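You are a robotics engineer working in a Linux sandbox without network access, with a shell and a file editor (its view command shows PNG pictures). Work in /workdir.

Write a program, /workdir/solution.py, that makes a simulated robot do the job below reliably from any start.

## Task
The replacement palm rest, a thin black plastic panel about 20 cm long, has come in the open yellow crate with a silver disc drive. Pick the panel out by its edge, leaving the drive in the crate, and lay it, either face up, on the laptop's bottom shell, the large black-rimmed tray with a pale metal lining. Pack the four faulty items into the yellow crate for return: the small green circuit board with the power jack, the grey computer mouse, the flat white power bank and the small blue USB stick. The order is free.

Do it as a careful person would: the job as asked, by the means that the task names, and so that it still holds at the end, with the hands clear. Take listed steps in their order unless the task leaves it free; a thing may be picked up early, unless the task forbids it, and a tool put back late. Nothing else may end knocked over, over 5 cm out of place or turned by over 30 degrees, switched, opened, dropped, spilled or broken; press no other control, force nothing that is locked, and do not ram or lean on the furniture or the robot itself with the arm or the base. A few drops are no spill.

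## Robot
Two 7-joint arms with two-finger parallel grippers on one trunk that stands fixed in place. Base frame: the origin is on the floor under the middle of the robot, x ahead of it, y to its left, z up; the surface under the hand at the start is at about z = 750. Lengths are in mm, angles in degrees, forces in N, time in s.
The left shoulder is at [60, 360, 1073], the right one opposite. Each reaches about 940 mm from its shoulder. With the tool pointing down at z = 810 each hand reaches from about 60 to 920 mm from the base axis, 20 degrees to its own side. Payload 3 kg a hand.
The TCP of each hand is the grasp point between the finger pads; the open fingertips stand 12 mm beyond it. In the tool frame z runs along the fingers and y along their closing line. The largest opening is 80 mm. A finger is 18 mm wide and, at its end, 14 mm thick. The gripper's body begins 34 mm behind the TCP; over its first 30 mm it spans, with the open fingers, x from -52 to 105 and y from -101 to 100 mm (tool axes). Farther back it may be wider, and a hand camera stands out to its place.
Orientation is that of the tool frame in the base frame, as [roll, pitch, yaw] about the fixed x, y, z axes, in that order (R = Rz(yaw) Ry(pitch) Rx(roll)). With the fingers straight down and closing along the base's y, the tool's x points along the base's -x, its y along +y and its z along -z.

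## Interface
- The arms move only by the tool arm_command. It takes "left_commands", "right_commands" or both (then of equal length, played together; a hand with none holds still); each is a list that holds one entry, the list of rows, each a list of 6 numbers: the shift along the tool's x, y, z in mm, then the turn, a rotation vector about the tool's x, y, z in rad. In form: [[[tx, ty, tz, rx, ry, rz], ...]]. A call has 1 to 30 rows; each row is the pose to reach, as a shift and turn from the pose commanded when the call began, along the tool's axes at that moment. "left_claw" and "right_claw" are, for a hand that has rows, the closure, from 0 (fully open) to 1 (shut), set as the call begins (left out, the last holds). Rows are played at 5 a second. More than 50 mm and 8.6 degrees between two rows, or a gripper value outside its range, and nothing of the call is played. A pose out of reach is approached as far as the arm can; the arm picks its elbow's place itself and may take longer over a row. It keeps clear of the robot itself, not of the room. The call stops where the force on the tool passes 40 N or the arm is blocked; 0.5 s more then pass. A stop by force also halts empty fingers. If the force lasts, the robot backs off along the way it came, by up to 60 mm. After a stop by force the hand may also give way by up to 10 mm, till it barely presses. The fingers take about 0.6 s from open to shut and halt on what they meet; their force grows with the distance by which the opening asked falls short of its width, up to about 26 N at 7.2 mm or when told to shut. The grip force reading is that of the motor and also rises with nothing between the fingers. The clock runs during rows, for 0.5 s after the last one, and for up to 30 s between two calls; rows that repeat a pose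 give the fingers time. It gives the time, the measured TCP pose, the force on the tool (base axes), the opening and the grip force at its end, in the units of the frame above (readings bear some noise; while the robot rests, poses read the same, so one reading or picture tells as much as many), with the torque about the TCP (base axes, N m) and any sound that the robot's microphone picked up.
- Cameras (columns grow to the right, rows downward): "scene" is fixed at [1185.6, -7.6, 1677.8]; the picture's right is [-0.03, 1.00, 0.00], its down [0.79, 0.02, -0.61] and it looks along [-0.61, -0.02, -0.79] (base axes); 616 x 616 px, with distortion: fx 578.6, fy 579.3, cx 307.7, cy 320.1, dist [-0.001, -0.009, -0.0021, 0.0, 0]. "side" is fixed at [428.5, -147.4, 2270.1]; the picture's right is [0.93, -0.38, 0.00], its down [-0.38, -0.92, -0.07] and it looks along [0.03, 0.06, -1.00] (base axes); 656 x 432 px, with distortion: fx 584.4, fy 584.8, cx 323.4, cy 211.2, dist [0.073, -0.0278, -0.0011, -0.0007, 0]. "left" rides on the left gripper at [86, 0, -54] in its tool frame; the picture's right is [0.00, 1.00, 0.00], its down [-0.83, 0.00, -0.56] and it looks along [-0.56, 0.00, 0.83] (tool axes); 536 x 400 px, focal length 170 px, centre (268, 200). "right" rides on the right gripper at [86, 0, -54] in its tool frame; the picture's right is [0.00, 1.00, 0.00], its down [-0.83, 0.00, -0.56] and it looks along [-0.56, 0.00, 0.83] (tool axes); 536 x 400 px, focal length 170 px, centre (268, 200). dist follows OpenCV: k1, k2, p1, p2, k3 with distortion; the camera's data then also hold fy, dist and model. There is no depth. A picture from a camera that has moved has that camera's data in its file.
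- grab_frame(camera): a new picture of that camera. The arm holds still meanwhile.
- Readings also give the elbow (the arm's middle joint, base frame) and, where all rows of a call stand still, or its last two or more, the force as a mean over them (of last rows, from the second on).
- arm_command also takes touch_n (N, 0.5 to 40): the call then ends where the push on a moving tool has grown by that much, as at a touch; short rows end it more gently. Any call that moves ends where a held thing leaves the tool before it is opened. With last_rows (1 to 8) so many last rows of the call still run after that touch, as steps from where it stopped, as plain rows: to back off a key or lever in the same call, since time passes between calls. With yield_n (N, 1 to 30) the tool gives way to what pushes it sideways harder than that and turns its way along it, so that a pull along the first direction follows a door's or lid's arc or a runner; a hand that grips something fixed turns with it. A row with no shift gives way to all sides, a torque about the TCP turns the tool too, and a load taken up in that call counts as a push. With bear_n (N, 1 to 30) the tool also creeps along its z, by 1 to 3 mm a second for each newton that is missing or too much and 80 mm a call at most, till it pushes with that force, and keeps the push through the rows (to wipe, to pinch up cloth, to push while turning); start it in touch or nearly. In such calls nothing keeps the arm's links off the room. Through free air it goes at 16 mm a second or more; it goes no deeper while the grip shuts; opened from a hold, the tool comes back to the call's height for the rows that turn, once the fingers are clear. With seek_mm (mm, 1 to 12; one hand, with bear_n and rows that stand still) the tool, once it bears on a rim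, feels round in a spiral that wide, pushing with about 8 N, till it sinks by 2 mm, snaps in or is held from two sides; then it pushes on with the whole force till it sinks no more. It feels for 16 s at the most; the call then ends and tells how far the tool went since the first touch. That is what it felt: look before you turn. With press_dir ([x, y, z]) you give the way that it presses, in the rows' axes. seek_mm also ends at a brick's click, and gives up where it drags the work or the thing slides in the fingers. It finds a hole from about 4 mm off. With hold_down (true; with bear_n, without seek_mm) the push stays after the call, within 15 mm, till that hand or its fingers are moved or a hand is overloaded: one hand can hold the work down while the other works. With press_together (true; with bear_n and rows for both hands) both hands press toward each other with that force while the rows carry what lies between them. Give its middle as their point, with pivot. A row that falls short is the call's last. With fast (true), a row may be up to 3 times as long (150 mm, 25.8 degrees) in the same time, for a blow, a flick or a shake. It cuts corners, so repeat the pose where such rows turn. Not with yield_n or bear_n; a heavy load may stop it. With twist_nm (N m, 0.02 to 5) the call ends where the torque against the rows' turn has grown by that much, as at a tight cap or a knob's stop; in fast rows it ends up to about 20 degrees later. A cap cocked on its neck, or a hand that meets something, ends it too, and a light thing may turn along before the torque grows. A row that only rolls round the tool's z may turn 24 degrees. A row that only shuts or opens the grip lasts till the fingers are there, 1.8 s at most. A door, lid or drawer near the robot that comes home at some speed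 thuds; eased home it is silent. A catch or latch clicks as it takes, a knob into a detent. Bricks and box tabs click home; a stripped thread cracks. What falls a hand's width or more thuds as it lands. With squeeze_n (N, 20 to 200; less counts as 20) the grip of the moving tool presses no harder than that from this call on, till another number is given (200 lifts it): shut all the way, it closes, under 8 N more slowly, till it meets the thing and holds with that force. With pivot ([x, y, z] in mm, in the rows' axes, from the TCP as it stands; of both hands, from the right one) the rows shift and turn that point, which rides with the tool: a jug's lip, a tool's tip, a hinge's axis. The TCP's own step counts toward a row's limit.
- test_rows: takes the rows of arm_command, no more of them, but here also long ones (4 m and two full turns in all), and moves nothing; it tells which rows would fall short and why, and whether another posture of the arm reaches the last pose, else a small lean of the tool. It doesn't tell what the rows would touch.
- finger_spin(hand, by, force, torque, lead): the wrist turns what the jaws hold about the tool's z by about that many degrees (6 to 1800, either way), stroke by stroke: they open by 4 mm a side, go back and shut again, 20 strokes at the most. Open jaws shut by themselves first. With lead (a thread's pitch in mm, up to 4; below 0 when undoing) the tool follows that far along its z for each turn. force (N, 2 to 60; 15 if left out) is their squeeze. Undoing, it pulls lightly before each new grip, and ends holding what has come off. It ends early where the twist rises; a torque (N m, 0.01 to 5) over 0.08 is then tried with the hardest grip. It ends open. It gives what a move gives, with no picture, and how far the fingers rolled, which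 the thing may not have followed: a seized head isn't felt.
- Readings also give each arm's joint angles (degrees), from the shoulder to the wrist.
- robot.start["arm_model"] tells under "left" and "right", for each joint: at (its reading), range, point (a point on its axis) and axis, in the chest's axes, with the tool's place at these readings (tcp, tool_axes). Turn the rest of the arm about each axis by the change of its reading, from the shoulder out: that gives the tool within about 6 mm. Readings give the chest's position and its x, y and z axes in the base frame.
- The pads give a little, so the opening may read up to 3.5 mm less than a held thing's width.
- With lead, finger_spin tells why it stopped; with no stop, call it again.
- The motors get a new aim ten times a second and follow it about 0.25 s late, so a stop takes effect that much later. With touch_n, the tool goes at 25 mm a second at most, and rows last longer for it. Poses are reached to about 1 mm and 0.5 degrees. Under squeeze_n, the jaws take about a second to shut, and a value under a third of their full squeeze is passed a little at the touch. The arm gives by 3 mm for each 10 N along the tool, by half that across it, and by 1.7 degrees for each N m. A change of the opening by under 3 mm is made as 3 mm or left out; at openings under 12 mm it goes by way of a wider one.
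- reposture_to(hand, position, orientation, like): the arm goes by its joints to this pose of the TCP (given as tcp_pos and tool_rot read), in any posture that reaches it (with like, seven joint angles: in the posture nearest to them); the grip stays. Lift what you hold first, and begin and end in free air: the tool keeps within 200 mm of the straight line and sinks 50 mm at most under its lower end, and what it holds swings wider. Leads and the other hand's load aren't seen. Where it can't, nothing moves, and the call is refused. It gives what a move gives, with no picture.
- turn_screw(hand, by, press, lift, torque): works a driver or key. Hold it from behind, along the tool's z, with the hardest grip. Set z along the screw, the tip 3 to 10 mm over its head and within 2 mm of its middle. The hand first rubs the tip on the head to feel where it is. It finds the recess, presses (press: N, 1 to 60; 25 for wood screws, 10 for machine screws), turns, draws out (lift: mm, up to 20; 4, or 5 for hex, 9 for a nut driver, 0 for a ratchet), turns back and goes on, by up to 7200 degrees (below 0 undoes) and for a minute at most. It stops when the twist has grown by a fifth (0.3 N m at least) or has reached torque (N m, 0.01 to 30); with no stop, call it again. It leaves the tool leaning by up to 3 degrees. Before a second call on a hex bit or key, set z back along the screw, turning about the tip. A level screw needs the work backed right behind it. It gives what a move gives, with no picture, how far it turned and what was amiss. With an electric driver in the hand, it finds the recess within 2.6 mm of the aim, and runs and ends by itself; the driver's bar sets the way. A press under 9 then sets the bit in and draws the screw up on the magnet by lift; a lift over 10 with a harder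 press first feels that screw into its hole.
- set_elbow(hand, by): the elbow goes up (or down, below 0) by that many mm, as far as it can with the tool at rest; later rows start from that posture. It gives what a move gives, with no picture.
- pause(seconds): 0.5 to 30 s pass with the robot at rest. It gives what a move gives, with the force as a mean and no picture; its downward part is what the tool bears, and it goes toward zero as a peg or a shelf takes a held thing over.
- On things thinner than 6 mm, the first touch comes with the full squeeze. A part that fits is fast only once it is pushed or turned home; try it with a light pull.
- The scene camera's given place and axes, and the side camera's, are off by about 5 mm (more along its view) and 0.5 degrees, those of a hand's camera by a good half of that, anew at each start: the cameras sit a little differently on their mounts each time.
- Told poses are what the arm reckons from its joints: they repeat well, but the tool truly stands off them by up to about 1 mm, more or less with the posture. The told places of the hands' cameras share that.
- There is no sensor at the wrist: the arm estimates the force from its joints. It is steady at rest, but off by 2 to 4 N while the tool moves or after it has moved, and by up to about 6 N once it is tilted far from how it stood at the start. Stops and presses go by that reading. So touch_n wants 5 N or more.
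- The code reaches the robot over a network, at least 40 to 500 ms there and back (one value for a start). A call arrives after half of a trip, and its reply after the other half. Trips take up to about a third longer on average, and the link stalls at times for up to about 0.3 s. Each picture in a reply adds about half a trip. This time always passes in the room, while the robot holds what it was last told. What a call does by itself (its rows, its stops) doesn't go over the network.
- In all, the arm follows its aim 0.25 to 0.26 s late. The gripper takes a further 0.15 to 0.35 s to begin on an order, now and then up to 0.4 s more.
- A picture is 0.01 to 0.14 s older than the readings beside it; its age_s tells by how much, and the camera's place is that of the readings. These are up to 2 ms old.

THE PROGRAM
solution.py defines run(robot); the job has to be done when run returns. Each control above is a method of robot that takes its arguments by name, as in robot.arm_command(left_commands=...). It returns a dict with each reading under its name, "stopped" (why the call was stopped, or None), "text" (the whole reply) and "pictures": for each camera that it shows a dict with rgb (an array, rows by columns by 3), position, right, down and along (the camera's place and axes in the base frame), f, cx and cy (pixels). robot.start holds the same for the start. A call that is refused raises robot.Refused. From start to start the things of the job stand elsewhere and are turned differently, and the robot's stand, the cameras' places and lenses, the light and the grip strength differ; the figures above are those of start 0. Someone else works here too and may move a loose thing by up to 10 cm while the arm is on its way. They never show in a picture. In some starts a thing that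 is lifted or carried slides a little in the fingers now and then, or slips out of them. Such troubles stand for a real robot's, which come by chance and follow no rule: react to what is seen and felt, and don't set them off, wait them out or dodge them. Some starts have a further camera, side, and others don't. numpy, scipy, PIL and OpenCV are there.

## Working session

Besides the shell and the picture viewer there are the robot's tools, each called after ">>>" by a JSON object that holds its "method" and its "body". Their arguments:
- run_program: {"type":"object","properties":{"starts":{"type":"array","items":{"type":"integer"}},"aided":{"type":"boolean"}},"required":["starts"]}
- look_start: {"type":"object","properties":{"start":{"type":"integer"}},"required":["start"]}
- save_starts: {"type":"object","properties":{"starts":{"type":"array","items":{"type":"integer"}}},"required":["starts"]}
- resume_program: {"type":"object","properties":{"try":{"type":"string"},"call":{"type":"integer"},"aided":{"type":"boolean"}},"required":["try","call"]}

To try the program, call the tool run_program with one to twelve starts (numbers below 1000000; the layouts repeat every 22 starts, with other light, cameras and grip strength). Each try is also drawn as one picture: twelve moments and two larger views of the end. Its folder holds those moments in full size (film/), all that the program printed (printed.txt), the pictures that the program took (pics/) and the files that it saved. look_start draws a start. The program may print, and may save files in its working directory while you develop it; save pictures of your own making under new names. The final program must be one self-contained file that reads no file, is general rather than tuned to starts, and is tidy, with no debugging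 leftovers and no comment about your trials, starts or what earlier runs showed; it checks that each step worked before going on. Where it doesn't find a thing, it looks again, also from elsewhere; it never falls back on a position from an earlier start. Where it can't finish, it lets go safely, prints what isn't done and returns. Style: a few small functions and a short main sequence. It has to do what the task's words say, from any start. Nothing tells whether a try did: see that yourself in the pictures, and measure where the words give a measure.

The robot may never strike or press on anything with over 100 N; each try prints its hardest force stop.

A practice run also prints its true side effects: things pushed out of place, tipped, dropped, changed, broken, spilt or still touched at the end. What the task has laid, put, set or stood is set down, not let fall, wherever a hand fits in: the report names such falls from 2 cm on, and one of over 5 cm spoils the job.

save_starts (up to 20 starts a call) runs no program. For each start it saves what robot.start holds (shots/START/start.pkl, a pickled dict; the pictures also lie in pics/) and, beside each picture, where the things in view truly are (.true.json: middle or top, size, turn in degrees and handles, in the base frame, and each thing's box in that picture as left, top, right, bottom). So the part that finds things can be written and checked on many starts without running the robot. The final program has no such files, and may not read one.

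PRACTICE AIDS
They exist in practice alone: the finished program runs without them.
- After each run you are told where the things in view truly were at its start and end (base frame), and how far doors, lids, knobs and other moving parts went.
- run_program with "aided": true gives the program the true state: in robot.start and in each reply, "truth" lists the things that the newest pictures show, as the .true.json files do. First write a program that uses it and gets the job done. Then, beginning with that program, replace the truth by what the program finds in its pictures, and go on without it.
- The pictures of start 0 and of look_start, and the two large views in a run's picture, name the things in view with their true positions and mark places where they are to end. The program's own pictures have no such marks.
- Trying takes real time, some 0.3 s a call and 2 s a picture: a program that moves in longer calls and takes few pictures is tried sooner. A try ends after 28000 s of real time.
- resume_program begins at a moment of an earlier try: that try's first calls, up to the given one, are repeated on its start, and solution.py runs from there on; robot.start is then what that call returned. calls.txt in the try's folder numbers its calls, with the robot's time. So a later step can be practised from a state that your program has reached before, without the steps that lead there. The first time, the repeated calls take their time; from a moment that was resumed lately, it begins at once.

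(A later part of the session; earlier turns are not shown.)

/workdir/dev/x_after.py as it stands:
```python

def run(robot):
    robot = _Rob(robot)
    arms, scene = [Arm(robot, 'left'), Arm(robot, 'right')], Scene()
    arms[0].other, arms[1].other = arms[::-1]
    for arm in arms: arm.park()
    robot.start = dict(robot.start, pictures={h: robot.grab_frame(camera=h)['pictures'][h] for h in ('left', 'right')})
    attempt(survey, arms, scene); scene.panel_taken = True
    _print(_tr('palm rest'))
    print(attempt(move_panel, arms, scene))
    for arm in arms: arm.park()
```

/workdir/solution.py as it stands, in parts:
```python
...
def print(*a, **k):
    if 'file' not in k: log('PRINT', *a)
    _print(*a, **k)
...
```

>>> {"method": "run_program", "body": {"starts": [44,46,47,50,51,52,53,56,57,60,61,63], "aided": true}}

```text
start 44: the program ran to its end; ended at 187 s after 78 calls; force stops 0; side effects: none; picture: runs/049_start44/film.png
truly, at the start (base frame, mm): palm rest middle [460.0, -50.0, 881.0], turned 180.0 degrees; laptop bottom shell middle [831.0, -17.0, 775.0], turned 90.0 degrees; power bank middle [554.0, 332.0, 758.0], turned -73.0 degrees; parts bin middle [524.0, -16.0, 812.0], turned -130.0 degrees; power jack board middle [392.0, 188.0, 757.0], turned 86.0 degrees; computer mouse middle [456.0, -447.0, 769.0], turned -24.0 degrees; usb stick middle [561.0, 195.0, 754.0], turned 17.0 degrees; disc drive tray middle [452.0, -69.0, 889.0], slid to 0.0 (shut 0.0, open 95.0); disc drive middle [456.0, -58.0, 890.0], turned -173.0 degrees; soldering iron cord middle [832.0, -277.0, 777.0]; tweezers leg middle [652.0, 253.0, 754.0], turned to -0.0 degrees (shut 0.0, open 6.0); tweezers middle [658.0, 256.0, 754.0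], turned 90.0 degrees; soldering iron plug middle [715.0, -470.0, 807.0], turned 90.0 degrees; steel parts dish middle [730.0, 300.0, 759.0], turned 86.0 degrees; laptop display middle [846.0, -31.0, 758.0], turned 90.0 degrees; display hinge rail middle [891.0, -215.0, 754.0], turned 177.0 degrees
truly, at the end (base frame, mm): palm rest middle [828.0, -17.0, 782.0], turned -90.0 degrees; laptop bottom shell middle [831.0, -17.0, 775.0], turned 90.0 degrees; power bank middle [554.0, 332.0, 758.0], turned -73.0 degrees; parts bin middle [530.0, -9.0, 812.0], turned -131.0 degrees; power jack board middle [392.0, 188.0, 757.0], turned 86.0 degrees; computer mouse middle [456.0, -447.0, 769.0], turned -24.0 degrees; usb stick middle [561.0, 195.0, 754.0], turned 17.0 degrees
truly, parts that move: disc drive tray slides from 0 (shut) to 95 (open) mm: 0 at the start, 0 to 0 on the way, 0 at the end; tweezers leg turns from 0 (shut) to 6 (open) degrees: -0 at the start, -0 to -0 on the way, -0 at the end; bit case lid turns from 0 (shut) to 180 (open) degrees: 180 at the start, 180 to 180 on the way, 180 at the end; disc drive eject button slides from 0 (shut) to 2 (open) mm: -0 at the start, -0 to -0 on the way, -0 at the end; bench socket switch turns from -14 (shut) to 14 (open) degrees: -14 at the start, -14 to -14 on the way, -14 at the end; fan rotor turns from 0 (shut) to 360 (open) degrees: 0 at the start, 0 to 0 on the way, 0 at the end
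drop at 0.79 [ 769.7  -41.1 1033.8] -0.67
fell to ([747.0, -92.0, 787.0], -128.0, 179)
Setback: test drop
True

start 46: the program ran to its end; ended at 185 s after 78 calls; force stops 0; side effects: none; picture: runs/049_start46/film.png
truly, at the start (base frame, mm): palm rest middle [360.0, -50.0, 881.0], turned 180.0 degrees; laptop bottom shell middle [731.0, -17.0, 775.0], turned 90.0 degrees; power bank middle [434.0, 476.0, 757.0], turned 99.0 degrees; parts bin middle [394.0, -112.0, 812.0], turned 118.0 degrees; power jack board middle [326.0, 148.0, 757.0], turned -44.0 degrees; computer mouse middle [465.0, -319.0, 769.0], turned 131.0 degrees; usb stick middle [514.0, 115.0, 754.0], turned -148.0 degrees; disc drive tray middle [352.0, -69.0, 889.0], slid to 0.0 (shut 0.0, open 95.0); disc drive middle [356.0, -58.0, 890.0], turned -173.0 degrees; tweezers leg middle [552.0, 253.0, 754.0], turned to -0.0 degrees (shut 0.0, open 6.0); tweezers middle [558.0, 256.0, 754.0], turned 90.0 degrees; steel parts dish middle [630.0, 300.0, 759.0], turned 86.0 degrees; small plastic cup middle [600.0, 480.0, 772.0], turned 90.0 degrees; modem card middle [778.0, 265.0, 754.0], turned 78.0 degrees; laptop speaker middle [783.0, 224.0, 756.0], turned 105.0 degrees; foam swab middle [618.0, 534.0, 753.0], turned 1.0 degrees
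truly, at the end (base frame, mm): palm rest middle [737.0, -16.0, 786.0], turned 90.0 degrees; laptop bottom shell middle [731.0, -18.0, 775.0], turned 90.0 degrees; power bank middle [434.0, 476.0, 757.0], turned 99.0 degrees; parts bin middle [397.0, -117.0, 812.0], turned 118.0 degrees; power jack board middle [326.0, 148.0, 757.0], turned -44.0 degrees; computer mouse middle [465.0, -319.0, 769.0], turned 131.0 degrees; usb stick middle [515.0, 116.0, 754.0], turned -149.0 degrees
truly, parts that move: disc drive tray slides from 0 (shut) to 95 (open) mm: 0 at the start, 0 to 0 on the way, 0 at the end; tweezers leg turns from 0 (shut) to 6 (open) degrees: -0 at the start, -0 to -0 on the way, -0 at the end; bit case lid turns from 0 (shut) to 180 (open) degrees: 180 at the start, 180 to 180 on the way, 180 at the end; bench socket switch turns from -14 (shut) to 14 (open) degrees: -14 at the start, -14 to -14 on the way, -14 at the end; fan rotor turns from 0 (shut) to 360 (open) degrees: 0 at the start, 0 to 0 on the way, 0 at the end
drop at 0.42 [ 516.8  -11.7 1009.8] -0.29
fell to ([559.0, 95.0, 780.0], 164.0, 12)
Setback: test drop
True

start 47: the program ran to its end; ended at 182 s after 75 calls; force stops 0; side effects: none; picture: runs/049_start47/film.png
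truly, at the start (base frame, mm): palm rest middle [460.0, 50.0, 881.0], turned -180.0 degrees; laptop bottom shell middle [831.0, 83.0, 775.0], turned 90.0 degrees; power bank middle [485.0, 436.0, 758.0], turned 167.0 degrees; parts bin middle [518.0, -41.0, 812.0], turned -4.0 degrees; power jack board middle [637.0, 182.0, 757.0], turned -179.0 degrees; computer mouse middle [478.0, -305.0, 769.0], turned 118.0 degrees; usb stick middle [602.0, 253.0, 754.0], turned -142.0 degrees; disc drive eject button middle [477.0, -23.0, 890.0], slid to -0.0 (shut 0.0, open 2.0); disc drive tray middle [452.0, 31.0, 889.0], slid to 0.0 (shut 0.0, open 95.0); disc drive middle [456.0, 42.0, 890.0], turned -173.0 degrees; soldering iron plug middle [715.0, -370.0, 807.0], turned 90.0 degrees; soldering iron cord middle [832.0, -177.0, 777.0]; tweezers leg middle [652.0, 353.0, 754.0], turned to -0.0 degrees (shut 0.0, open 6.0); tweezers middle [658.0, 356.0, 754.0], turned 90.0 degrees; steel parts dish middle [730.0, 400.0, 759.0], turned 86.0 degrees; small plastic cup middle [700.0, 580.0, 772.0], turned 90.0 degrees
truly, at the end (base frame, mm): palm rest middle [821.0, 83.0, 786.0], turned 2.0 degrees; laptop bottom shell middle [831.0, 83.0, 775.0], turned 90.0 degrees; power bank middle [485.0, 436.0, 758.0], turned 167.0 degrees; parts bin middle [521.0, -42.0, 812.0], turned -2.0 degrees; power jack board middle [637.0, 182.0, 757.0], turned -179.0 degrees; computer mouse middle [478.0, -305.0, 769.0], turned 118.0 degrees; usb stick middle [602.0, 253.0, 754.0], turned -142.0 degrees
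truly, parts that move: disc drive eject button slides from 0 (shut) to 2 (open) mm: -0 at the start, -0 to -0 on the way, -0 at the end; disc drive tray slides from 0 (shut) to 95 (open) mm: 0 at the start, 0 to 0 on the way, 0 at the end; tweezers leg turns from 0 (shut) to 6 (open) degrees: -0 at the start, -0 to -0 on the way, -0 at the end; bench socket switch turns from -14 (shut) to 14 (open) degrees: -14 at the start, -14 to -14 on the way, -14 at the end; bit case lid turns from 0 (shut) to 180 (open) degrees: 180 at the start, 180 to 180 on the way, 180 at the end; fan rotor turns from 0 (shut) to 360 (open) degrees: 0 at the start, 0 to 0 on the way, 0 at the end
drop at 0.6 [ 683.4   32.1 1015.7] 0.73
fell to ([701.0, 113.0, 789.0], -91.0, 12)
Setback: test drop
True

start 50: the program ran to its end; ended at 193 s after 80 calls; force stops 0; side effects: palm rest was dropped, not set down; palm rest was let fall 17 cm into its place; picture: runs/049_start50/film.png
truly, at the start (base frame, mm): palm rest middle [410.0, 0.0, 881.0], turned -180.0 degrees; laptop bottom shell middle [781.0, 33.0, 775.0], turned 90.0 degrees; power bank middle [541.0, 528.0, 758.0], turned -171.0 degrees; parts bin middle [454.0, 16.0, 812.0], turned -99.0 degrees; power jack board middle [387.0, 185.0, 757.0], turned 10.0 degrees; computer mouse middle [405.0, -365.0, 769.0], turned 15.0 degrees; usb stick middle [529.0, 174.0, 754.0], turned 112.0 degrees; tweezers leg middle [602.0, 303.0, 754.0], turned to -0.0 degrees (shut 0.0, open 6.0); tweezers middle [608.0, 306.0, 754.0], turned 90.0 degrees; soldering iron cord middle [782.0, -227.0, 777.0]; soldering iron plug middle [665.0, -420.0, 807.0], turned 90.0 degrees; disc drive tray middle [402.0, -19.0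, 889.0], slid to 0.0 (shut 0.0, open 95.0); disc drive middle [406.0, -8.0, 890.0], turned -173.0 degrees; steel parts dish middle [680.0, 350.0, 759.0], turned 86.0 degrees; small plastic cup middle [650.0, 530.0, 772.0], turned 90.0 degrees; display hinge rail middle [841.0, -165.0, 754.0], turned 177.0 degrees
truly, at the end (base frame, mm): palm rest middle [786.0, 36.0, 786.0], turned 89.0 degrees; laptop bottom shell middle [781.0, 33.0, 775.0], turned 90.0 degrees; power bank middle [541.0, 528.0, 758.0], turned -171.0 degrees; parts bin middle [456.0, 26.0, 812.0], turned -99.0 degrees; power jack board middle [387.0, 185.0, 757.0], turned 10.0 degrees; computer mouse middle [405.0, -365.0, 769.0], turned 15.0 degrees; usb stick middle [529.0, 174.0, 754.0], turned 112.0 degrees
truly, parts that move: tweezers leg turns from 0 (shut) to 6 (open) degrees: -0 at the start, -0 to -0 on the way, -0 at the end; disc drive tray slides from 0 (shut) to 95 (open) mm: 0 at the start, 0 to 0 on the way, 0 at the end; bit case lid turns from 0 (shut) to 180 (open) degrees: 180 at the start, 180 to 180 on the way, 180 at the end; bench socket switch turns from -14 (shut) to 14 (open) degrees: -14 at the start, -14 to -14 on the way, -14 at the end; disc drive eject button slides from 0 (shut) to 2 (open) mm: -0 at the start, -0 to -0 on the way, -0 at the end; fan rotor turns from 0 (shut) to 360 (open) degrees: 0 at the start, 0 to 0 on the way, 0 at the end; hinge leaf turns from 0 (shut) to 175 (open) degrees: -0 at the start, -0 to -0 on the way, -0 at the end
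drop at 0.88 [ 744.5   38.8 1043. ] 0.81
fell to ([719.0, -50.0, 790.0], 172.0, 2)
Setback: test drop
True

start 51: the program ran to its end; ended at 187 s after 79 calls; force stops 0; side effects: none; picture: runs/049_start51/film.png
truly, at the start (base frame, mm): palm rest middle [310.0, -50.0, 881.0], turned -180.0 degrees; laptop bottom shell middle [681.0, -17.0, 775.0], turned 90.0 degrees; power bank middle [296.0, 521.0, 757.0], turned -162.0 degrees; parts bin middle [298.0, -131.0, 812.0], turned -2.0 degrees; power jack board middle [411.0, 189.0, 757.0], turned -165.0 degrees; computer mouse middle [337.0, -522.0, 769.0], turned -149.0 degrees; usb stick middle [366.0, 271.0, 754.0], turned 40.0 degrees; soldering iron cord middle [682.0, -277.0, 777.0]; laptop display middle [696.0, -31.0, 758.0], turned 90.0 degrees; disc drive middle [306.0, -58.0, 890.0], turned -173.0 degrees; disc drive tray middle [302.0, -69.0, 889.0], slid to 0.0 (shut 0.0, open 95.0); display hinge rail middle [741.0, -215.0, 754.0], turned 177.0 degrees; white aerial wire middle [808.0, -90.0, 762.0]; copper braid coil middle [793.0, -233.0, 752.0], turned 90.0 degrees; grey aerial wire middle [841.0, -96.0, 769.0]; tweezers leg middle [502.0, 253.0, 754.0], turned to -0.0 degrees (shut 0.0, open 6.0)
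truly, at the end (base frame, mm): palm rest middle [685.0, -13.0, 788.0], turned -180.0 degrees; laptop bottom shell middle [681.0, -17.0, 775.0], turned 90.0 degrees; power bank middle [296.0, 521.0, 757.0], turned -162.0 degrees; parts bin middle [294.0, -131.0, 812.0], turned -3.0 degrees; power jack board middle [411.0, 189.0, 757.0], turned -165.0 degrees; computer mouse middle [337.0, -522.0, 769.0], turned -149.0 degrees; usb stick middle [366.0, 271.0, 754.0], turned 40.0 degrees
truly, parts that move: disc drive tray slides from 0 (shut) to 95 (open) mm: 0 at the start, 0 to 0 on the way, 0 at the end; tweezers leg turns from 0 (shut) to 6 (open) degrees: -0 at the start, -0 to -0 on the way, -0 at the end; bit case lid turns from 0 (shut) to 180 (open) degrees: 180 at the start, 180 to 180 on the way, 180 at the end; bench socket switch turns from -14 (shut) to 14 (open) degrees: -14 at the start, -14 to -14 on the way, -14 at the end; fan rotor turns from 0 (shut) to 360 (open) degrees: 0 at the start, 0 to 0 on the way, 0 at the end
drop at 0.72 [ 570.2  -41.6 1030.6] 0.63
fell to ([506.0, -81.0, 780.0], 123.0, 14)
Setback: test drop
True

start 52: the program ran to its end; ended at 175 s after 77 calls; force stops 0; side effects: none; picture: runs/049_start52/film.png
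truly, at the start (base frame, mm): palm rest middle [360.0, -50.0, 881.0], turned -180.0 degrees; laptop bottom shell middle [731.0, -17.0, 775.0], turned 90.0 degrees; power bank middle [468.0, 434.0, 758.0], turned -91.0 degrees; parts bin middle [400.0, -120.0, 812.0], turned 43.0 degrees; power jack board middle [387.0, 208.0, 757.0], turned 31.0 degrees; computer mouse middle [457.0, -330.0, 769.0], turned -86.0 degrees; usb stick middle [320.0, 95.0, 754.0], turned -139.0 degrees; soldering iron cord middle [732.0, -277.0, 777.0]; soldering iron plug middle [615.0, -470.0, 807.0], turned 90.0 degrees; display hinge rail middle [791.0, -215.0, 754.0], turned 177.0 degrees; disc drive middle [356.0, -58.0, 890.0], turned -173.0 degrees; disc drive tray middle [352.0, -69.0, 889.0], slid to 0.0 (shut 0.0, open 95.0); laptop display middle [746.0, -31.0, 758.0], turned 90.0 degrees; card reader board middle [862.0, -273.0, 751.0], turned 90.0 degrees; steel parts dish middle [630.0, 300.0, 759.0], turned 86.0 degrees; tweezers leg middle [552.0, 253.0, 754.0], turned to -0.0 degrees (shut 0.0, open 6.0)
truly, at the end (base frame, mm): palm rest middle [734.0, -11.0, 784.0], turned 89.0 degrees; laptop bottom shell middle [731.0, -17.0, 775.0], turned 90.0 degrees; power bank middle [468.0, 434.0, 758.0], turned -91.0 degrees; parts bin middle [396.0, -123.0, 812.0], turned 43.0 degrees; power jack board middle [387.0, 208.0, 757.0], turned 31.0 degrees; computer mouse middle [457.0, -330.0, 769.0], turned -86.0 degrees; usb stick middle [320.0, 95.0, 754.0], turned -139.0 degrees
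truly, parts that move: disc drive tray slides from 0 (shut) to 95 (open) mm: 0 at the start, 0 to 0 on the way, 0 at the end; tweezers leg turns from 0 (shut) to 6 (open) degrees: -0 at the start, -0 to -0 on the way, -0 at the end; bit case lid turns from 0 (shut) to 180 (open) degrees: 180 at the start, 180 to 180 on the way, 180 at the end; bench socket switch turns from -14 (shut) to 14 (open) degrees: -14 at the start, -14 to -14 on the way, -14 at the end; fan rotor turns from 0 (shut) to 360 (open) degrees: 0 at the start, 0 to 0 on the way, 0 at the end
drop at 0.74 [ 673.7  -22.1 1036.3] -0.67
fell to ([633.0, -132.0, 787.0], 100.0, 177)
Setback: test drop
True

start 53: the program ran to its end; ended at 205 s after 79 calls; force stops 0; side effects: none; picture: runs/049_start53/film.png
truly, at the start (base frame, mm): palm rest middle [460.0, -50.0, 881.0], turned -180.0 degrees; laptop bottom shell middle [831.0, -17.0, 775.0], turned 90.0 degrees; power bank middle [441.0, 454.0, 757.0], turned -85.0 degrees; parts bin middle [445.0, -106.0, 812.0], turned -177.0 degrees; power jack board middle [398.0, 216.0, 757.0], turned -152.0 degrees; computer mouse middle [436.0, -336.0, 769.0], turned 24.0 degrees; usb stick middle [486.0, 163.0, 754.0], turned 20.0 degrees; disc drive tray middle [452.0, -69.0, 889.0], slid to 0.0 (shut 0.0, open 95.0); disc drive middle [456.0, -58.0, 890.0], turned -173.0 degrees; tweezers leg middle [652.0, 253.0, 754.0], turned to -0.0 degrees (shut 0.0, open 6.0); tweezers middle [658.0, 256.0, 754.0], turned 90.0 degrees; steel parts dish middle [730.0, 300.0, 759.0], turned 86.0 degrees; small plastic cup middle [700.0, 480.0, 772.0], turned 90.0 degrees
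truly, at the end (base frame, mm): palm rest middle [832.0, -15.0, 786.0], turned 90.0 degrees; laptop bottom shell middle [826.0, -17.0, 775.0], turned 90.0 degrees; power bank middle [441.0, 454.0, 757.0], turned -85.0 degrees; parts bin middle [439.0, -106.0, 812.0], turned -176.0 degrees; power jack board middle [398.0, 216.0, 757.0], turned -152.0 degrees; computer mouse middle [436.0, -336.0, 769.0], turned 24.0 degrees; usb stick middle [486.0, 163.0, 754.0], turned 20.0 degrees
truly, parts that move: disc drive tray slides from 0 (shut) to 95 (open) mm: 0 at the start, 0 to 0 on the way, 0 at the end; tweezers leg turns from 0 (shut) to 6 (open) degrees: -0 at the start, -0 to -0 on the way, -0 at the end; bit case lid turns from 0 (shut) to 180 (open) degrees: 180 at the start, 180 to 180 on the way, 180 at the end; disc drive eject button slides from 0 (shut) to 2 (open) mm: -0 at the start, -0 to -0 on the way, -0 at the end; fan rotor turns from 0 (shut) to 360 (open) degrees: 0 at the start, 0 to 0 on the way, 0 at the end
drop at 0.54 [ 672.9  -66.1 1033.7] 0.52
fell to ([663.0, 49.0, 781.0], 155.0, 12)
Setback: test drop
True

start 56: the program ran to its end; ended at 268 s after 113 calls; force stops 0; side effects: none; picture: runs/049_start56/film.png
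truly, at the start (base frame, mm): palm rest middle [414.0, -26.0, 847.0], turned -175.0 degrees; laptop bottom shell middle [781.0, 33.0, 775.0], turned 90.0 degrees; power bank middle [428.0, 360.0, 758.0], turned -136.0 degrees; parts bin middle [425.0, -75.0, 812.0], turned 95.0 degrees; power jack board middle [550.0, 156.0, 757.0], turned 173.0 degrees; computer mouse middle [489.0, -406.0, 769.0], turned -154.0 degrees; usb stick middle [501.0, 229.0, 754.0], turned 142.0 degrees; disc drive middle [414.0, -53.0, 816.0], turned -175.0 degrees; disc drive tray middle [410.0, -57.0, 806.0], slid to 0.0 (shut 0.0, open 95.0); soldering iron cord middle [782.0, -227.0, 777.0]; soldering iron plug middle [665.0, -420.0, 807.0], turned 90.0 degrees; tweezers leg middle [602.0, 303.0, 754.0], turned to -0.0 degrees (shut 0.0, open 6.0); tweezers middle [608.0, 306.0, 754.0], turned 90.0 degrees
truly, at the end (base frame, mm): palm rest middle [780.0, 35.0, 788.0], turned 179.0 degrees; laptop bottom shell middle [782.0, 33.0, 775.0], turned 90.0 degrees; power bank middle [428.0, 360.0, 758.0], turned -136.0 degrees; parts bin middle [425.0, -75.0, 812.0], turned 95.0 degrees; power jack board middle [554.0, 166.0, 757.0], turned -169.0 degrees; computer mouse middle [489.0, -406.0, 769.0], turned -154.0 degrees; usb stick middle [501.0, 229.0, 754.0], turned 142.0 degrees
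truly, parts that move: disc drive tray slides from 0 (shut) to 95 (open) mm: 0 at the start, 0 to 0 on the way, 0 at the end; tweezers leg turns from 0 (shut) to 6 (open) degrees: -0 at the start, -0 to -0 on the way, -0 at the end; bit case lid turns from 0 (shut) to 180 (open) degrees: 180 at the start, 180 to 180 on the way, 180 at the end; bench socket switch turns from -14 (shut) to 14 (open) degrees: -14 at the start, -14 to -14 on the way, -14 at the end; fan rotor turns from 0 (shut) to 360 (open) degrees: 0 at the start, 0 to 0 on the way, 0 at the end
drop at 0.55 [ 614.8   29.3 1017.5] -0.39
fell to ([566.0, 41.0, 829.0], 119.0, 131)
Setback: test drop
True

start 57: the program ran to its end; ended at 170 s after 79 calls; force stops 0; side effects: none; picture: runs/049_start57/film.png
truly, at the start (base frame, mm): palm rest middle [360.0, -50.0, 881.0], turned -180.0 degrees; laptop bottom shell middle [731.0, -17.0, 775.0], turned 90.0 degrees; power bank middle [442.0, 369.0, 758.0], turned 77.0 degrees; parts bin middle [380.0, -6.0, 812.0], turned 118.0 degrees; power jack board middle [305.0, 261.0, 757.0], turned -90.0 degrees; computer mouse middle [413.0, -518.0, 769.0], turned -95.0 degrees; usb stick middle [484.0, 212.0, 754.0], turned 171.0 degrees; disc drive eject button middle [377.0, -123.0, 890.0], slid to -0.0 (shut 0.0, open 2.0); disc drive tray middle [352.0, -69.0, 889.0], slid to 0.0 (shut 0.0, open 95.0); disc drive middle [356.0, -58.0, 890.0], turned -173.0 degrees; tweezers leg middle [552.0, 253.0, 754.0], turned to -0.0 degrees (shut 0.0, open 6.0); tweezers middle [558.0, 256.0, 754.0], turned 90.0 degrees; steel parts dish middle [630.0, 300.0, 759.0], turned 86.0 degrees; small plastic cup middle [600.0, 480.0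, 772.0], turned 90.0 degrees; modem card middle [778.0, 265.0, 754.0], turned 78.0 degrees; laptop speaker middle [783.0, 224.0, 756.0], turned 105.0 degrees
truly, at the end (base frame, mm): palm rest middle [736.0, -15.0, 782.0], turned -91.0 degrees; laptop bottom shell middle [735.0, -17.0, 775.0], turned 91.0 degrees; power bank middle [442.0, 369.0, 758.0], turned 77.0 degrees; parts bin middle [377.0, 2.0, 812.0], turned 118.0 degrees; power jack board middle [305.0, 261.0, 757.0], turned -90.0 degrees; computer mouse middle [413.0, -518.0, 769.0], turned -95.0 degrees; usb stick middle [484.0, 212.0, 754.0], turned 171.0 degrees
truly, parts that move: disc drive eject button slides from 0 (shut) to 2 (open) mm: -0 at the start, -0 to -0 on the way, -0 at the end; disc drive tray slides from 0 (shut) to 95 (open) mm: 0 at the start, 0 to 0 on the way, 0 at the end; tweezers leg turns from 0 (shut) to 6 (open) degrees: -0 at the start, -0 to -0 on the way, -0 at the end; bit case lid turns from 0 (shut) to 180 (open) degrees: 180 at the start, 180 to 180 on the way, 180 at the end; bench socket switch turns from -14 (shut) to 14 (open) degrees: -14 at the start, -14 to -14 on the way, -14 at the end; fan rotor turns from 0 (shut) to 360 (open) degrees: 0 at the start, 0 to 0 on the way, 0 at the end
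drop at 0.69 [ 640.7  -48.2 1029.2] -0.65
fell to ([604.0, -50.0, 785.0], -113.0, 165)
Setback: test drop
True

start 60: the program ran to its end; ended at 277 s after 116 calls; force stops 0; side effects: none; picture: runs/049_start60/film.png
truly, at the start (base frame, mm): palm rest middle [395.0, -44.0, 832.0], turned -167.0 degrees; laptop bottom shell middle [781.0, -17.0, 775.0], turned 90.0 degrees; power bank middle [360.0, 326.0, 758.0], turned 168.0 degrees; parts bin middle [490.0, 7.0, 812.0], turned 13.0 degrees; power jack board middle [339.0, 133.0, 757.0], turned 98.0 degrees; computer mouse middle [543.0, -450.0, 769.0], turned -105.0 degrees; usb stick middle [464.0, 383.0, 754.0], turned 28.0 degrees; disc drive eject button middle [382.0, -120.0, 815.0], slid to -0.0 (shut 0.0, open 2.0); disc drive middle [359.0, -56.0, 804.0], turned -167.0 degrees; disc drive tray middle [359.0, -67.0, 800.0], slid to 0.0 (shut 0.0, open 95.0); soldering iron cord middle [782.0, -277.0, 777.0]; soldering iron plug middle [665.0, -470.0, 807.0], turned 90.0 degrees; tweezers leg middle [602.0, 253.0, 754.0], turned to -0.0 degrees (shut 0.0, open 6.0); tweezers middle [608.0, 256.0, 754.0], turned 90.0 degrees; steel parts dish middle [680.0, 300.0, 759.0], turned 86.0 degrees
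truly, at the end (base frame, mm): palm rest middle [780.0, -15.0, 786.0], turned -91.0 degrees; laptop bottom shell middle [781.0, -17.0, 775.0], turned 90.0 degrees; power bank middle [360.0, 326.0, 758.0], turned 168.0 degrees; parts bin middle [493.0, 8.0, 812.0], turned 13.0 degrees; power jack board middle [339.0, 133.0, 757.0], turned 98.0 degrees; computer mouse middle [543.0, -450.0, 769.0], turned -105.0 degrees; usb stick middle [464.0, 383.0, 754.0], turned 28.0 degrees
truly, parts that move: disc drive eject button slides from 0 (shut) to 2 (open) mm: -0 at the start, -0 to -0 on the way, -0 at the end; disc drive tray slides from 0 (shut) to 95 (open) mm: 0 at the start, 0 to 0 on the way, 0 at the end; tweezers leg turns from 0 (shut) to 6 (open) degrees: -0 at the start, -0 to -0 on the way, -0 at the end; bit case lid turns from 0 (shut) to 180 (open) degrees: 180 at the start, 180 to 180 on the way, 180 at the end; bench socket switch turns from -14 (shut) to 14 (open) degrees: -14 at the start, -14 to -14 on the way, -14 at the end; fan rotor turns from 0 (shut) to 360 (open) degrees: 0 at the start, 0 to 0 on the way, 0 at the end
drop at 0.54 [ 623.   -34.9 1034.6] 0.57
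fell to ([682.0, 33.0, 791.0], -123.0, 3)
Setback: test drop
True

start 61: the program ran to its end; ended at 203 s after 78 calls; force stops 0; side effects: none; picture: runs/049_start61/film.png
truly, at the start (base frame, mm): palm rest middle [360.0, -100.0, 881.0], turned -180.0 degrees; laptop bottom shell middle [731.0, -67.0, 775.0], turned 90.0 degrees; power bank middle [421.0, 464.0, 757.0], turned 20.0 degrees; parts bin middle [381.0, -57.0, 812.0], turned 26.0 degrees; power jack board middle [416.0, 149.0, 757.0], turned 172.0 degrees; computer mouse middle [357.0, -383.0, 769.0], turned -110.0 degrees; usb stick middle [323.0, 130.0, 754.0], turned 40.0 degrees; small plastic cup middle [600.0, 430.0, 772.0], turned 90.0 degrees; steel parts dish middle [630.0, 250.0, 759.0], turned 86.0 degrees; tweezers leg middle [552.0, 203.0, 754.0], turned to -0.0 degrees (shut 0.0, open 6.0); tweezers middle [558.0, 206.0, 754.0], turned 90.0 degrees; foam swab middle [618.0, 484.0, 753.0], turned 1.0 degrees; disc drive middle [356.0, -108.0, 890.0], turned -173.0 degrees; disc drive tray middle [352.0, -119.0, 889.0], slid to 0.0 (shut 0.0, open 95.0); multimeter dial middle [669.0, 550.0, 783.0], turned to 0.0 degrees (shut 0.0, open 120.0); soldering iron cord middle [732.0, -327.0, 777.0]
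truly, at the end (base frame, mm): palm rest middle [733.0, -64.0, 782.0], turned -90.0 degrees; laptop bottom shell middle [728.0, -66.0, 775.0], turned 91.0 degrees; power bank middle [421.0, 464.0, 757.0], turned 20.0 degrees; parts bin middle [376.0, -60.0, 812.0], turned 25.0 degrees; power jack board middle [416.0, 149.0, 757.0], turned 172.0 degrees; computer mouse middle [357.0, -383.0, 769.0], turned -110.0 degrees; usb stick middle [323.0, 130.0, 754.0], turned 40.0 degrees
truly, parts that move: tweezers leg turns from 0 (shut) to 6 (open) degrees: -0 at the start, -0 to -0 on the way, -0 at the end; disc drive tray slides from 0 (shut) to 95 (open) mm: 0 at the start, 0 to 0 on the way, 0 at the end; multimeter dial turns from 0 (shut) to 120 (open) degrees: 0 at the start, 0 to 0 on the way, 0 at the end; bit case lid turns from 0 (shut) to 180 (open) degrees: 180 at the start, 180 to 180 on the way, 180 at the end; bench socket switch turns from -14 (shut) to 14 (open) degrees: -14 at the start, -14 to -14 on the way, -14 at the end; fan rotor turns from 0 (shut) to 360 (open) degrees: 0 at the start, 0 to 0 on the way, 0 at the end; disc drive eject button slides from 0 (shut) to 2 (open) mm: -0 at the start, -0 to -0 on the way, -0 at the end
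drop at 0.84 [ 707.5  -66.2 1034.7] -0.67
fell to ([594.0, 42.0, 783.0], -89.0, 163)
Setback: test drop
True

start 63: the program ran to its end; ended at 265 s after 111 calls; force stops 0; side effects: none; picture: runs/049_start63/film.png
truly, at the start (base frame, mm): palm rest middle [499.0, -14.0, 834.0], turned 171.0 degrees; laptop bottom shell middle [881.0, 33.0, 775.0], turned 90.0 degrees; power bank middle [552.0, 419.0, 758.0], turned 74.0 degrees; parts bin middle [597.0, -26.0, 812.0], turned -9.0 degrees; power jack board middle [471.0, 266.0, 757.0], turned -43.0 degrees; computer mouse middle [580.0, -432.0, 769.0], turned 68.0 degrees; usb stick middle [608.0, 219.0, 754.0], turned -31.0 degrees; disc drive middle [477.0, -29.0, 811.0], turned 171.0 degrees; disc drive tray middle [475.0, -39.0, 806.0], slid to 0.0 (shut 0.0, open 95.0); tweezers leg middle [702.0, 303.0, 754.0], turned to -0.0 degrees (shut 0.0, open 6.0); tweezers middle [708.0, 306.0, 754.0], turned 90.0 degrees
truly, at the end (base frame, mm): palm rest middle [884.0, 70.0, 790.0], turned -60.0 degrees; laptop bottom shell middle [881.0, 33.0, 775.0], turned 90.0 degrees; power bank middle [552.0, 419.0, 758.0], turned 74.0 degrees; parts bin middle [603.0, -27.0, 812.0], turned -9.0 degrees; power jack board middle [471.0, 266.0, 757.0], turned -43.0 degrees; computer mouse middle [580.0, -432.0, 769.0], turned 68.0 degrees; usb stick middle [608.0, 219.0, 754.0], turned -31.0 degrees
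truly, parts that move: disc drive tray slides from 0 (shut) to 95 (open) mm: 0 at the start, 0 to 0 on the way, 0 at the end; tweezers leg turns from 0 (shut) to 6 (open) degrees: -0 at the start, -0 to -0 on the way, -0 at the end; fan rotor turns from 0 (shut) to 360 (open) degrees: 0 at the start, 0 to 0 on the way, 0 at the end; bit case lid turns from 0 (shut) to 180 (open) degrees: 180 at the start, 180 to 180 on the way, 180 at the end
drop at 0.85 [ 837.8    1.9 1047.7] 0.73
fell to ([838.0, 30.0, 789.0], -105.0, 2)
Setback: test drop
True
```

```bash
cd /workdir; ./mk src/*.py dev/hook.py dev/x_after.py; for s in 44 46 47 50 51 52 53 56 57 60 61 63; do dev/lg 049_start$s | grep -e find_fallen | cut -c1-150; done
```

```text
 132.1 279 #60 find_fallen_panel (([748.4, -94.1, 789.5, 179. , 0.3, 51.2]), (55.6), ([747, -92, 787], -128, 179), 'pic', 18)
 128.2 273 #59 find_fallen_panel (([558.7, 93.5, 781.8, 3.2, -12.3, -16.5]), (78.3), ([559, 95, 780], 164, 12), 'pic', 18)
 142.6 309 #60 find_fallen_panel (([703.4, 111.7, 779.4, -16.6, -2.3, 89.1]), (51.1), ([701, 113, 789], -91, 12), 'pic', 18)
 143.7 259 #63 find_fallen_panel (([719.6, -49.6, 787.2, -1. , 0.6, -8.7]), (73.3), ([719, -50, 790], 172, 2), 'pic', 18)
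 132.8 272 #61 find_fallen_panel (([505.4, -80.8, 779.2, 13.8, -0.5, -57.3]), (76.4), ([506, -81, 780], 123, 14), 'pic', 18)
 130.6 276 #61 find_fallen_panel (([ 633.4, -133.4, 786.9, 177. , 0.2, -79.8]), (58.9), ([633, -132, 787], 100, 177), 'pic', 18)
 145.8 303 #60 find_fallen_panel (([661.2, 50.4, 780.2, 5.2, -10.3, -24.7]), (72.7), ([663, 49, 781], 155, 12), 'pic', 18)
 117.7 231 #61 find_fallen_panel (([602.8, -50.6, 783.5, 165. , -6.7, 67. ]), (56.0), ([604, -50, 785], -113, 165), 'pic', 18)
 220.3 373 #98 find_fallen_panel (([682.8, 32.3, 789.8, 3.1, 1.3, 57.3]), (69.7), ([682, 33, 791], -123, 3), 'pic', 27)
 152.2 307 #61 find_fallen_panel (([591.3, 43.3, 783.1, 161.8, -0.2, 90.8]), (67.1), ([594, 42, 783], -89, 163), 'pic', 18)
 217.7 422 #96 find_fallen_panel (([837.6, 31.6, 792.7, -1.2, 2. , 75.6]), (68.9), ([838, 30, 789], -105, 2), 'pic', 27)
```

>>> {"method": "resume_program", "body": {"try": "046_start237", "call": 48, "aided": true}}

```text
start 237: the program ran to its end; ended at 273 s after 80 calls; force stops 0; side effects: none; picture: runs/050_start237/film.png
truly, at the start (base frame, mm): palm rest middle [360.0, -100.0, 881.0], turned -180.0 degrees; laptop bottom shell middle [731.0, -67.0, 775.0], turned 90.0 degrees; power bank middle [421.0, 464.0, 757.0], turned 20.0 degrees; parts bin middle [381.0, -57.0, 812.0], turned 26.0 degrees; power jack board middle [416.0, 149.0, 757.0], turned 172.0 degrees; computer mouse middle [357.0, -383.0, 769.0], turned -110.0 degrees; usb stick middle [323.0, 130.0, 754.0], turned 40.0 degrees; disc drive middle [356.0, -108.0, 890.0], turned -173.0 degrees; tweezers leg middle [552.0, 203.0, 754.0], turned to -0.0 degrees (shut 0.0, open 6.0); tweezers middle [558.0, 206.0, 754.0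], turned 90.0 degrees; disc drive tray middle [352.0, -119.0, 889.0], slid to 0.0 (shut 0.0, open 95.0); steel parts dish middle [630.0, 250.0, 759.0], turned 86.0 degrees; soldering iron cord middle [732.0, -327.0, 777.0]; small plastic cup middle [600.0, 430.0, 772.0], turned 90.0 degrees; laptop display middle [746.0, -81.0, 758.0], turned 90.0 degrees
truly, at the end (base frame, mm): palm rest middle [728.0, -56.0, 785.0], turned 95.0 degrees; laptop bottom shell middle [731.0, -67.0, 775.0], turned 90.0 degrees; power bank middle [421.0, 464.0, 757.0], turned 20.0 degrees; parts bin middle [374.0, -60.0, 812.0], turned 26.0 degrees; power jack board middle [416.0, 149.0, 757.0], turned 172.0 degrees; computer mouse middle [357.0, -383.0, 769.0], turned -110.0 degrees; usb stick middle [323.0, 130.0, 754.0], turned 40.0 degrees
truly, parts that move: tweezers leg turns from 0 (shut) to 6 (open) degrees: -0 at the start, -0 to -0 on the way, -0 at the end; disc drive tray slides from 0 (shut) to 95 (open) mm: 0 at the start, 0 to 0 on the way, 0 at the end; multimeter dial turns from 0 (shut) to 120 (open) degrees: 0 at the start, 0 to 0 on the way, 0 at the end; bit case lid turns from 0 (shut) to 180 (open) degrees: 180 at the start, 180 to 180 on the way, 180 at the end; bench socket switch turns from -14 (shut) to 14 (open) degrees: -14 at the start, -14 to -14 on the way, -14 at the end; fan rotor turns from 0 (shut) to 360 (open) degrees: 0 at the start, 0 to 0 on the way, 0 at the end; hinge leaf turns from 0 (shut) to 175 (open) degrees: -0 at the start, -0 to -0 on the way, -0 at the end
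([555.0, -64.0, 839.0], 175.0, 90)
True
```

```bash
cd /workdir; ./mk src/*.py; python3 -m py_compile solution.py && echo ok; cp solution.py /tmp/final_051.py; rm -rf /tmp/src_051; cp -r src /tmp/src_051; wc -l solution.py; grep -n -i -E "hook|truth|open\(|pickle|imwrite|savez|np\.load" solution.py; python3 - <<'EOF'
import ast,re,collections
s=open('/workdir/solution.py').read(); t=ast.parse(s)
names=[n.name for n in ast.walk(t) if isinstance(n,(ast.FunctionDef,ast.ClassDef))]+[x.id for n in t.body if isinstance(n,ast.Assign) for g in n.targets for x in ast.walk(g) if isinstance(x,ast.Name)]
print('unused:',[n for n in names if len(re.findall(r'\b'+n+r'\b',s))<2 and n not in('run','__init__')])
EOF
diff /tmp/final_045.py solution.py
```

```text
ok
1351 solution.py
unused: []
323a324,330
> def tilted_poses(random, yaw, tilt):
>     """Poses of the panel over the origin, at those angles, with any face up and any edge on the ground."""
>     quarter, flip = random.integers([4, 2], size=(len(yaw), 2)).T
>     height = np.where(quarter % 2, PANEL_X, PANEL_Y) * np.sin(np.radians(tilt)) + 4
>     return shift(z=height) @ spin(Z, yaw) @ spin(X, tilt) @ spin(Z, 90 * quarter) @ spin(X, 180 * flip)
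> 
> 
328d334
<     tilt, quarter = np.where(flat, 0, random.uniform(35, 90, count)), random.integers(4, size=count)
330,334c336,337
<     turns = Rotation.from_euler('ZXZ', np.c_[yaw, tilt, 90 * quarter], degrees=True)
<     turns = turns * Rotation.from_euler('x', 180 * random.integers(2, size=count), degrees=True)
<     height = np.where(flat, CRATE_RIM + 2, np.where(quarter % 2, PANEL_X, PANEL_Y) * np.sin(np.radians(tilt)) + 4)
<     places = np.c_[random.uniform(-140, 140, count), random.uniform(-160, 160, count), height]
<     poses = crate @ pose(places, turns.as_matrix())
---
>     places = shift(random.uniform(-140, 140, count), random.uniform(-160, 160, count), flat * (CRATE_RIM - 2))
>     poses = crate @ places @ tilted_poses(random, yaw, ~flat * random.uniform(35, 90, count))
371,377c374,386
< def find_fallen_panel(views, crate, spot):
<     """The pose and support of the panel that lies near a spot, flat or tilted on other things."""
<     random = np.random.default_rng(0)
<     places = random.uniform([-60, -60, TABLE], [60, 60, TABLE + 90], (12000, 3)) + [*spot, 0]
<     angles = np.c_[random.uniform(0, 360, 12000), random.normal(0, 18, (12000, 2)) + random.integers(2, size=(12000, 1)) * [0, 180]]
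<     layers = [np.dstack([view.black, ~view.black, 0.5 * ~view.black, crate_depth(crate, view)]) * view.clear[..., None] for view in views]
<     return fit_panel(views, layers, pose(places, Rotation.from_euler('ZYX', angles, degrees=True).as_matrix()), PANEL_WINDOW, lambda fit: fit[1])
---
> def find_fallen_panel(views, crate, spot, count=24000):
>     """The pose and support of the panel that lies or stands near a spot; an outline counts as far as the face within it is black."""
>     def merit(fit):
>         face = apply(fit[0], grid([-60, 60], [-75, -25, 25, 60], [5]).reshape(-1, 3))
>         black, pale = np.sum([view.sample(layer[..., :2], face) for view, layer in zip(views, layers)], (0, 1))
>         return fit[1] * black / max(black + pale, 1)
> 
>     random, masks = np.random.default_rng(0), [view.black | view.dark for view in views]
>     layers = [np.dstack([mask, ~mask, 0.5 * ~mask, crate_depth(crate, view)]) * view.clear[..., None] for view, mask in zip(views, masks)]
>     places = pose(random.uniform([-150, -150, TABLE], [150, 150, TABLE + 45], (count, 3)) + [*spot, 0])
>     poses = places @ tilted_poses(random, random.uniform(0, 360, count), random.uniform(0, 90, count))
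>     fit = fit_panel(views, layers, poses, PANEL_WINDOW, merit)
>     return fit[0], merit(fit)
1214a1224,1234
> def locate_fallen_panel(arms, scene, spot):
>     """Find just how the panel lies or stands near a spot outside the crate; tells whether it is there."""
>     arm = min(arms, key=lambda arm: arm.pose[2, 3])
>     views = [view for elevation, azimuth in ((80, 0), (62, -55), (62, 55)) for view in look(arm, spot, 300, elevation, azimuth)]
>     panel, support = find_fallen_panel(views, scene.crate, spot[:2]) if len(views) > 1 else (None, 0)
>     if support < 35 or scene.in_crate(panel[:3, 3]):
>         return False
>     scene.panel, scene.drive = panel, None
>     return True
> 
> 
1220,1225c1240,1249
<     if scene.panel_is_laid():
<         return True
<     spot, arm = scene.panel[:3, 3], min(arms, key=lambda arm: arm.pose[2, 3])
<     views = [view for elevation, azimuth in ((80, 0), (62, -55), (62, 55)) for view in look(arm, spot, 300, elevation, azimuth)]
<     scene.panel, support = find_fallen_panel(views, scene.crate, spot[:2]) if len(views) > 1 else (None, 0)
<     return support > 35
---
>     return scene.panel_is_laid() or locate_fallen_panel(arms, scene, scene.panel[:3, 3])
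> 
> 
> def seek_panel(arms, scene):
>     """Look for the panel wherever it may be by now, the likeliest places first; tells whether it was seen."""
>     if not scene.panel_taken:
>         return locate_panel(arms, scene) or locate_lying_panel(arms, scene, 9)
>     halfway = (scene.crate[:3, 3] + scene.places[SHELL][:3, 3]) / 2 + 60 * Z
>     return (locate_lying_panel(arms, scene, 2) or locate_panel(arms, scene)
>             or locate_fallen_panel(arms, scene, halfway) or locate_lying_panel(arms, scene, 9))
1264c1288
<     if not (scene.panel_taken and locate_lying_panel(arms, scene, 2) or locate_panel(arms, scene) or locate_lying_panel(arms, scene, 9)):
---
>     if not seek_panel(arms, scene):
```

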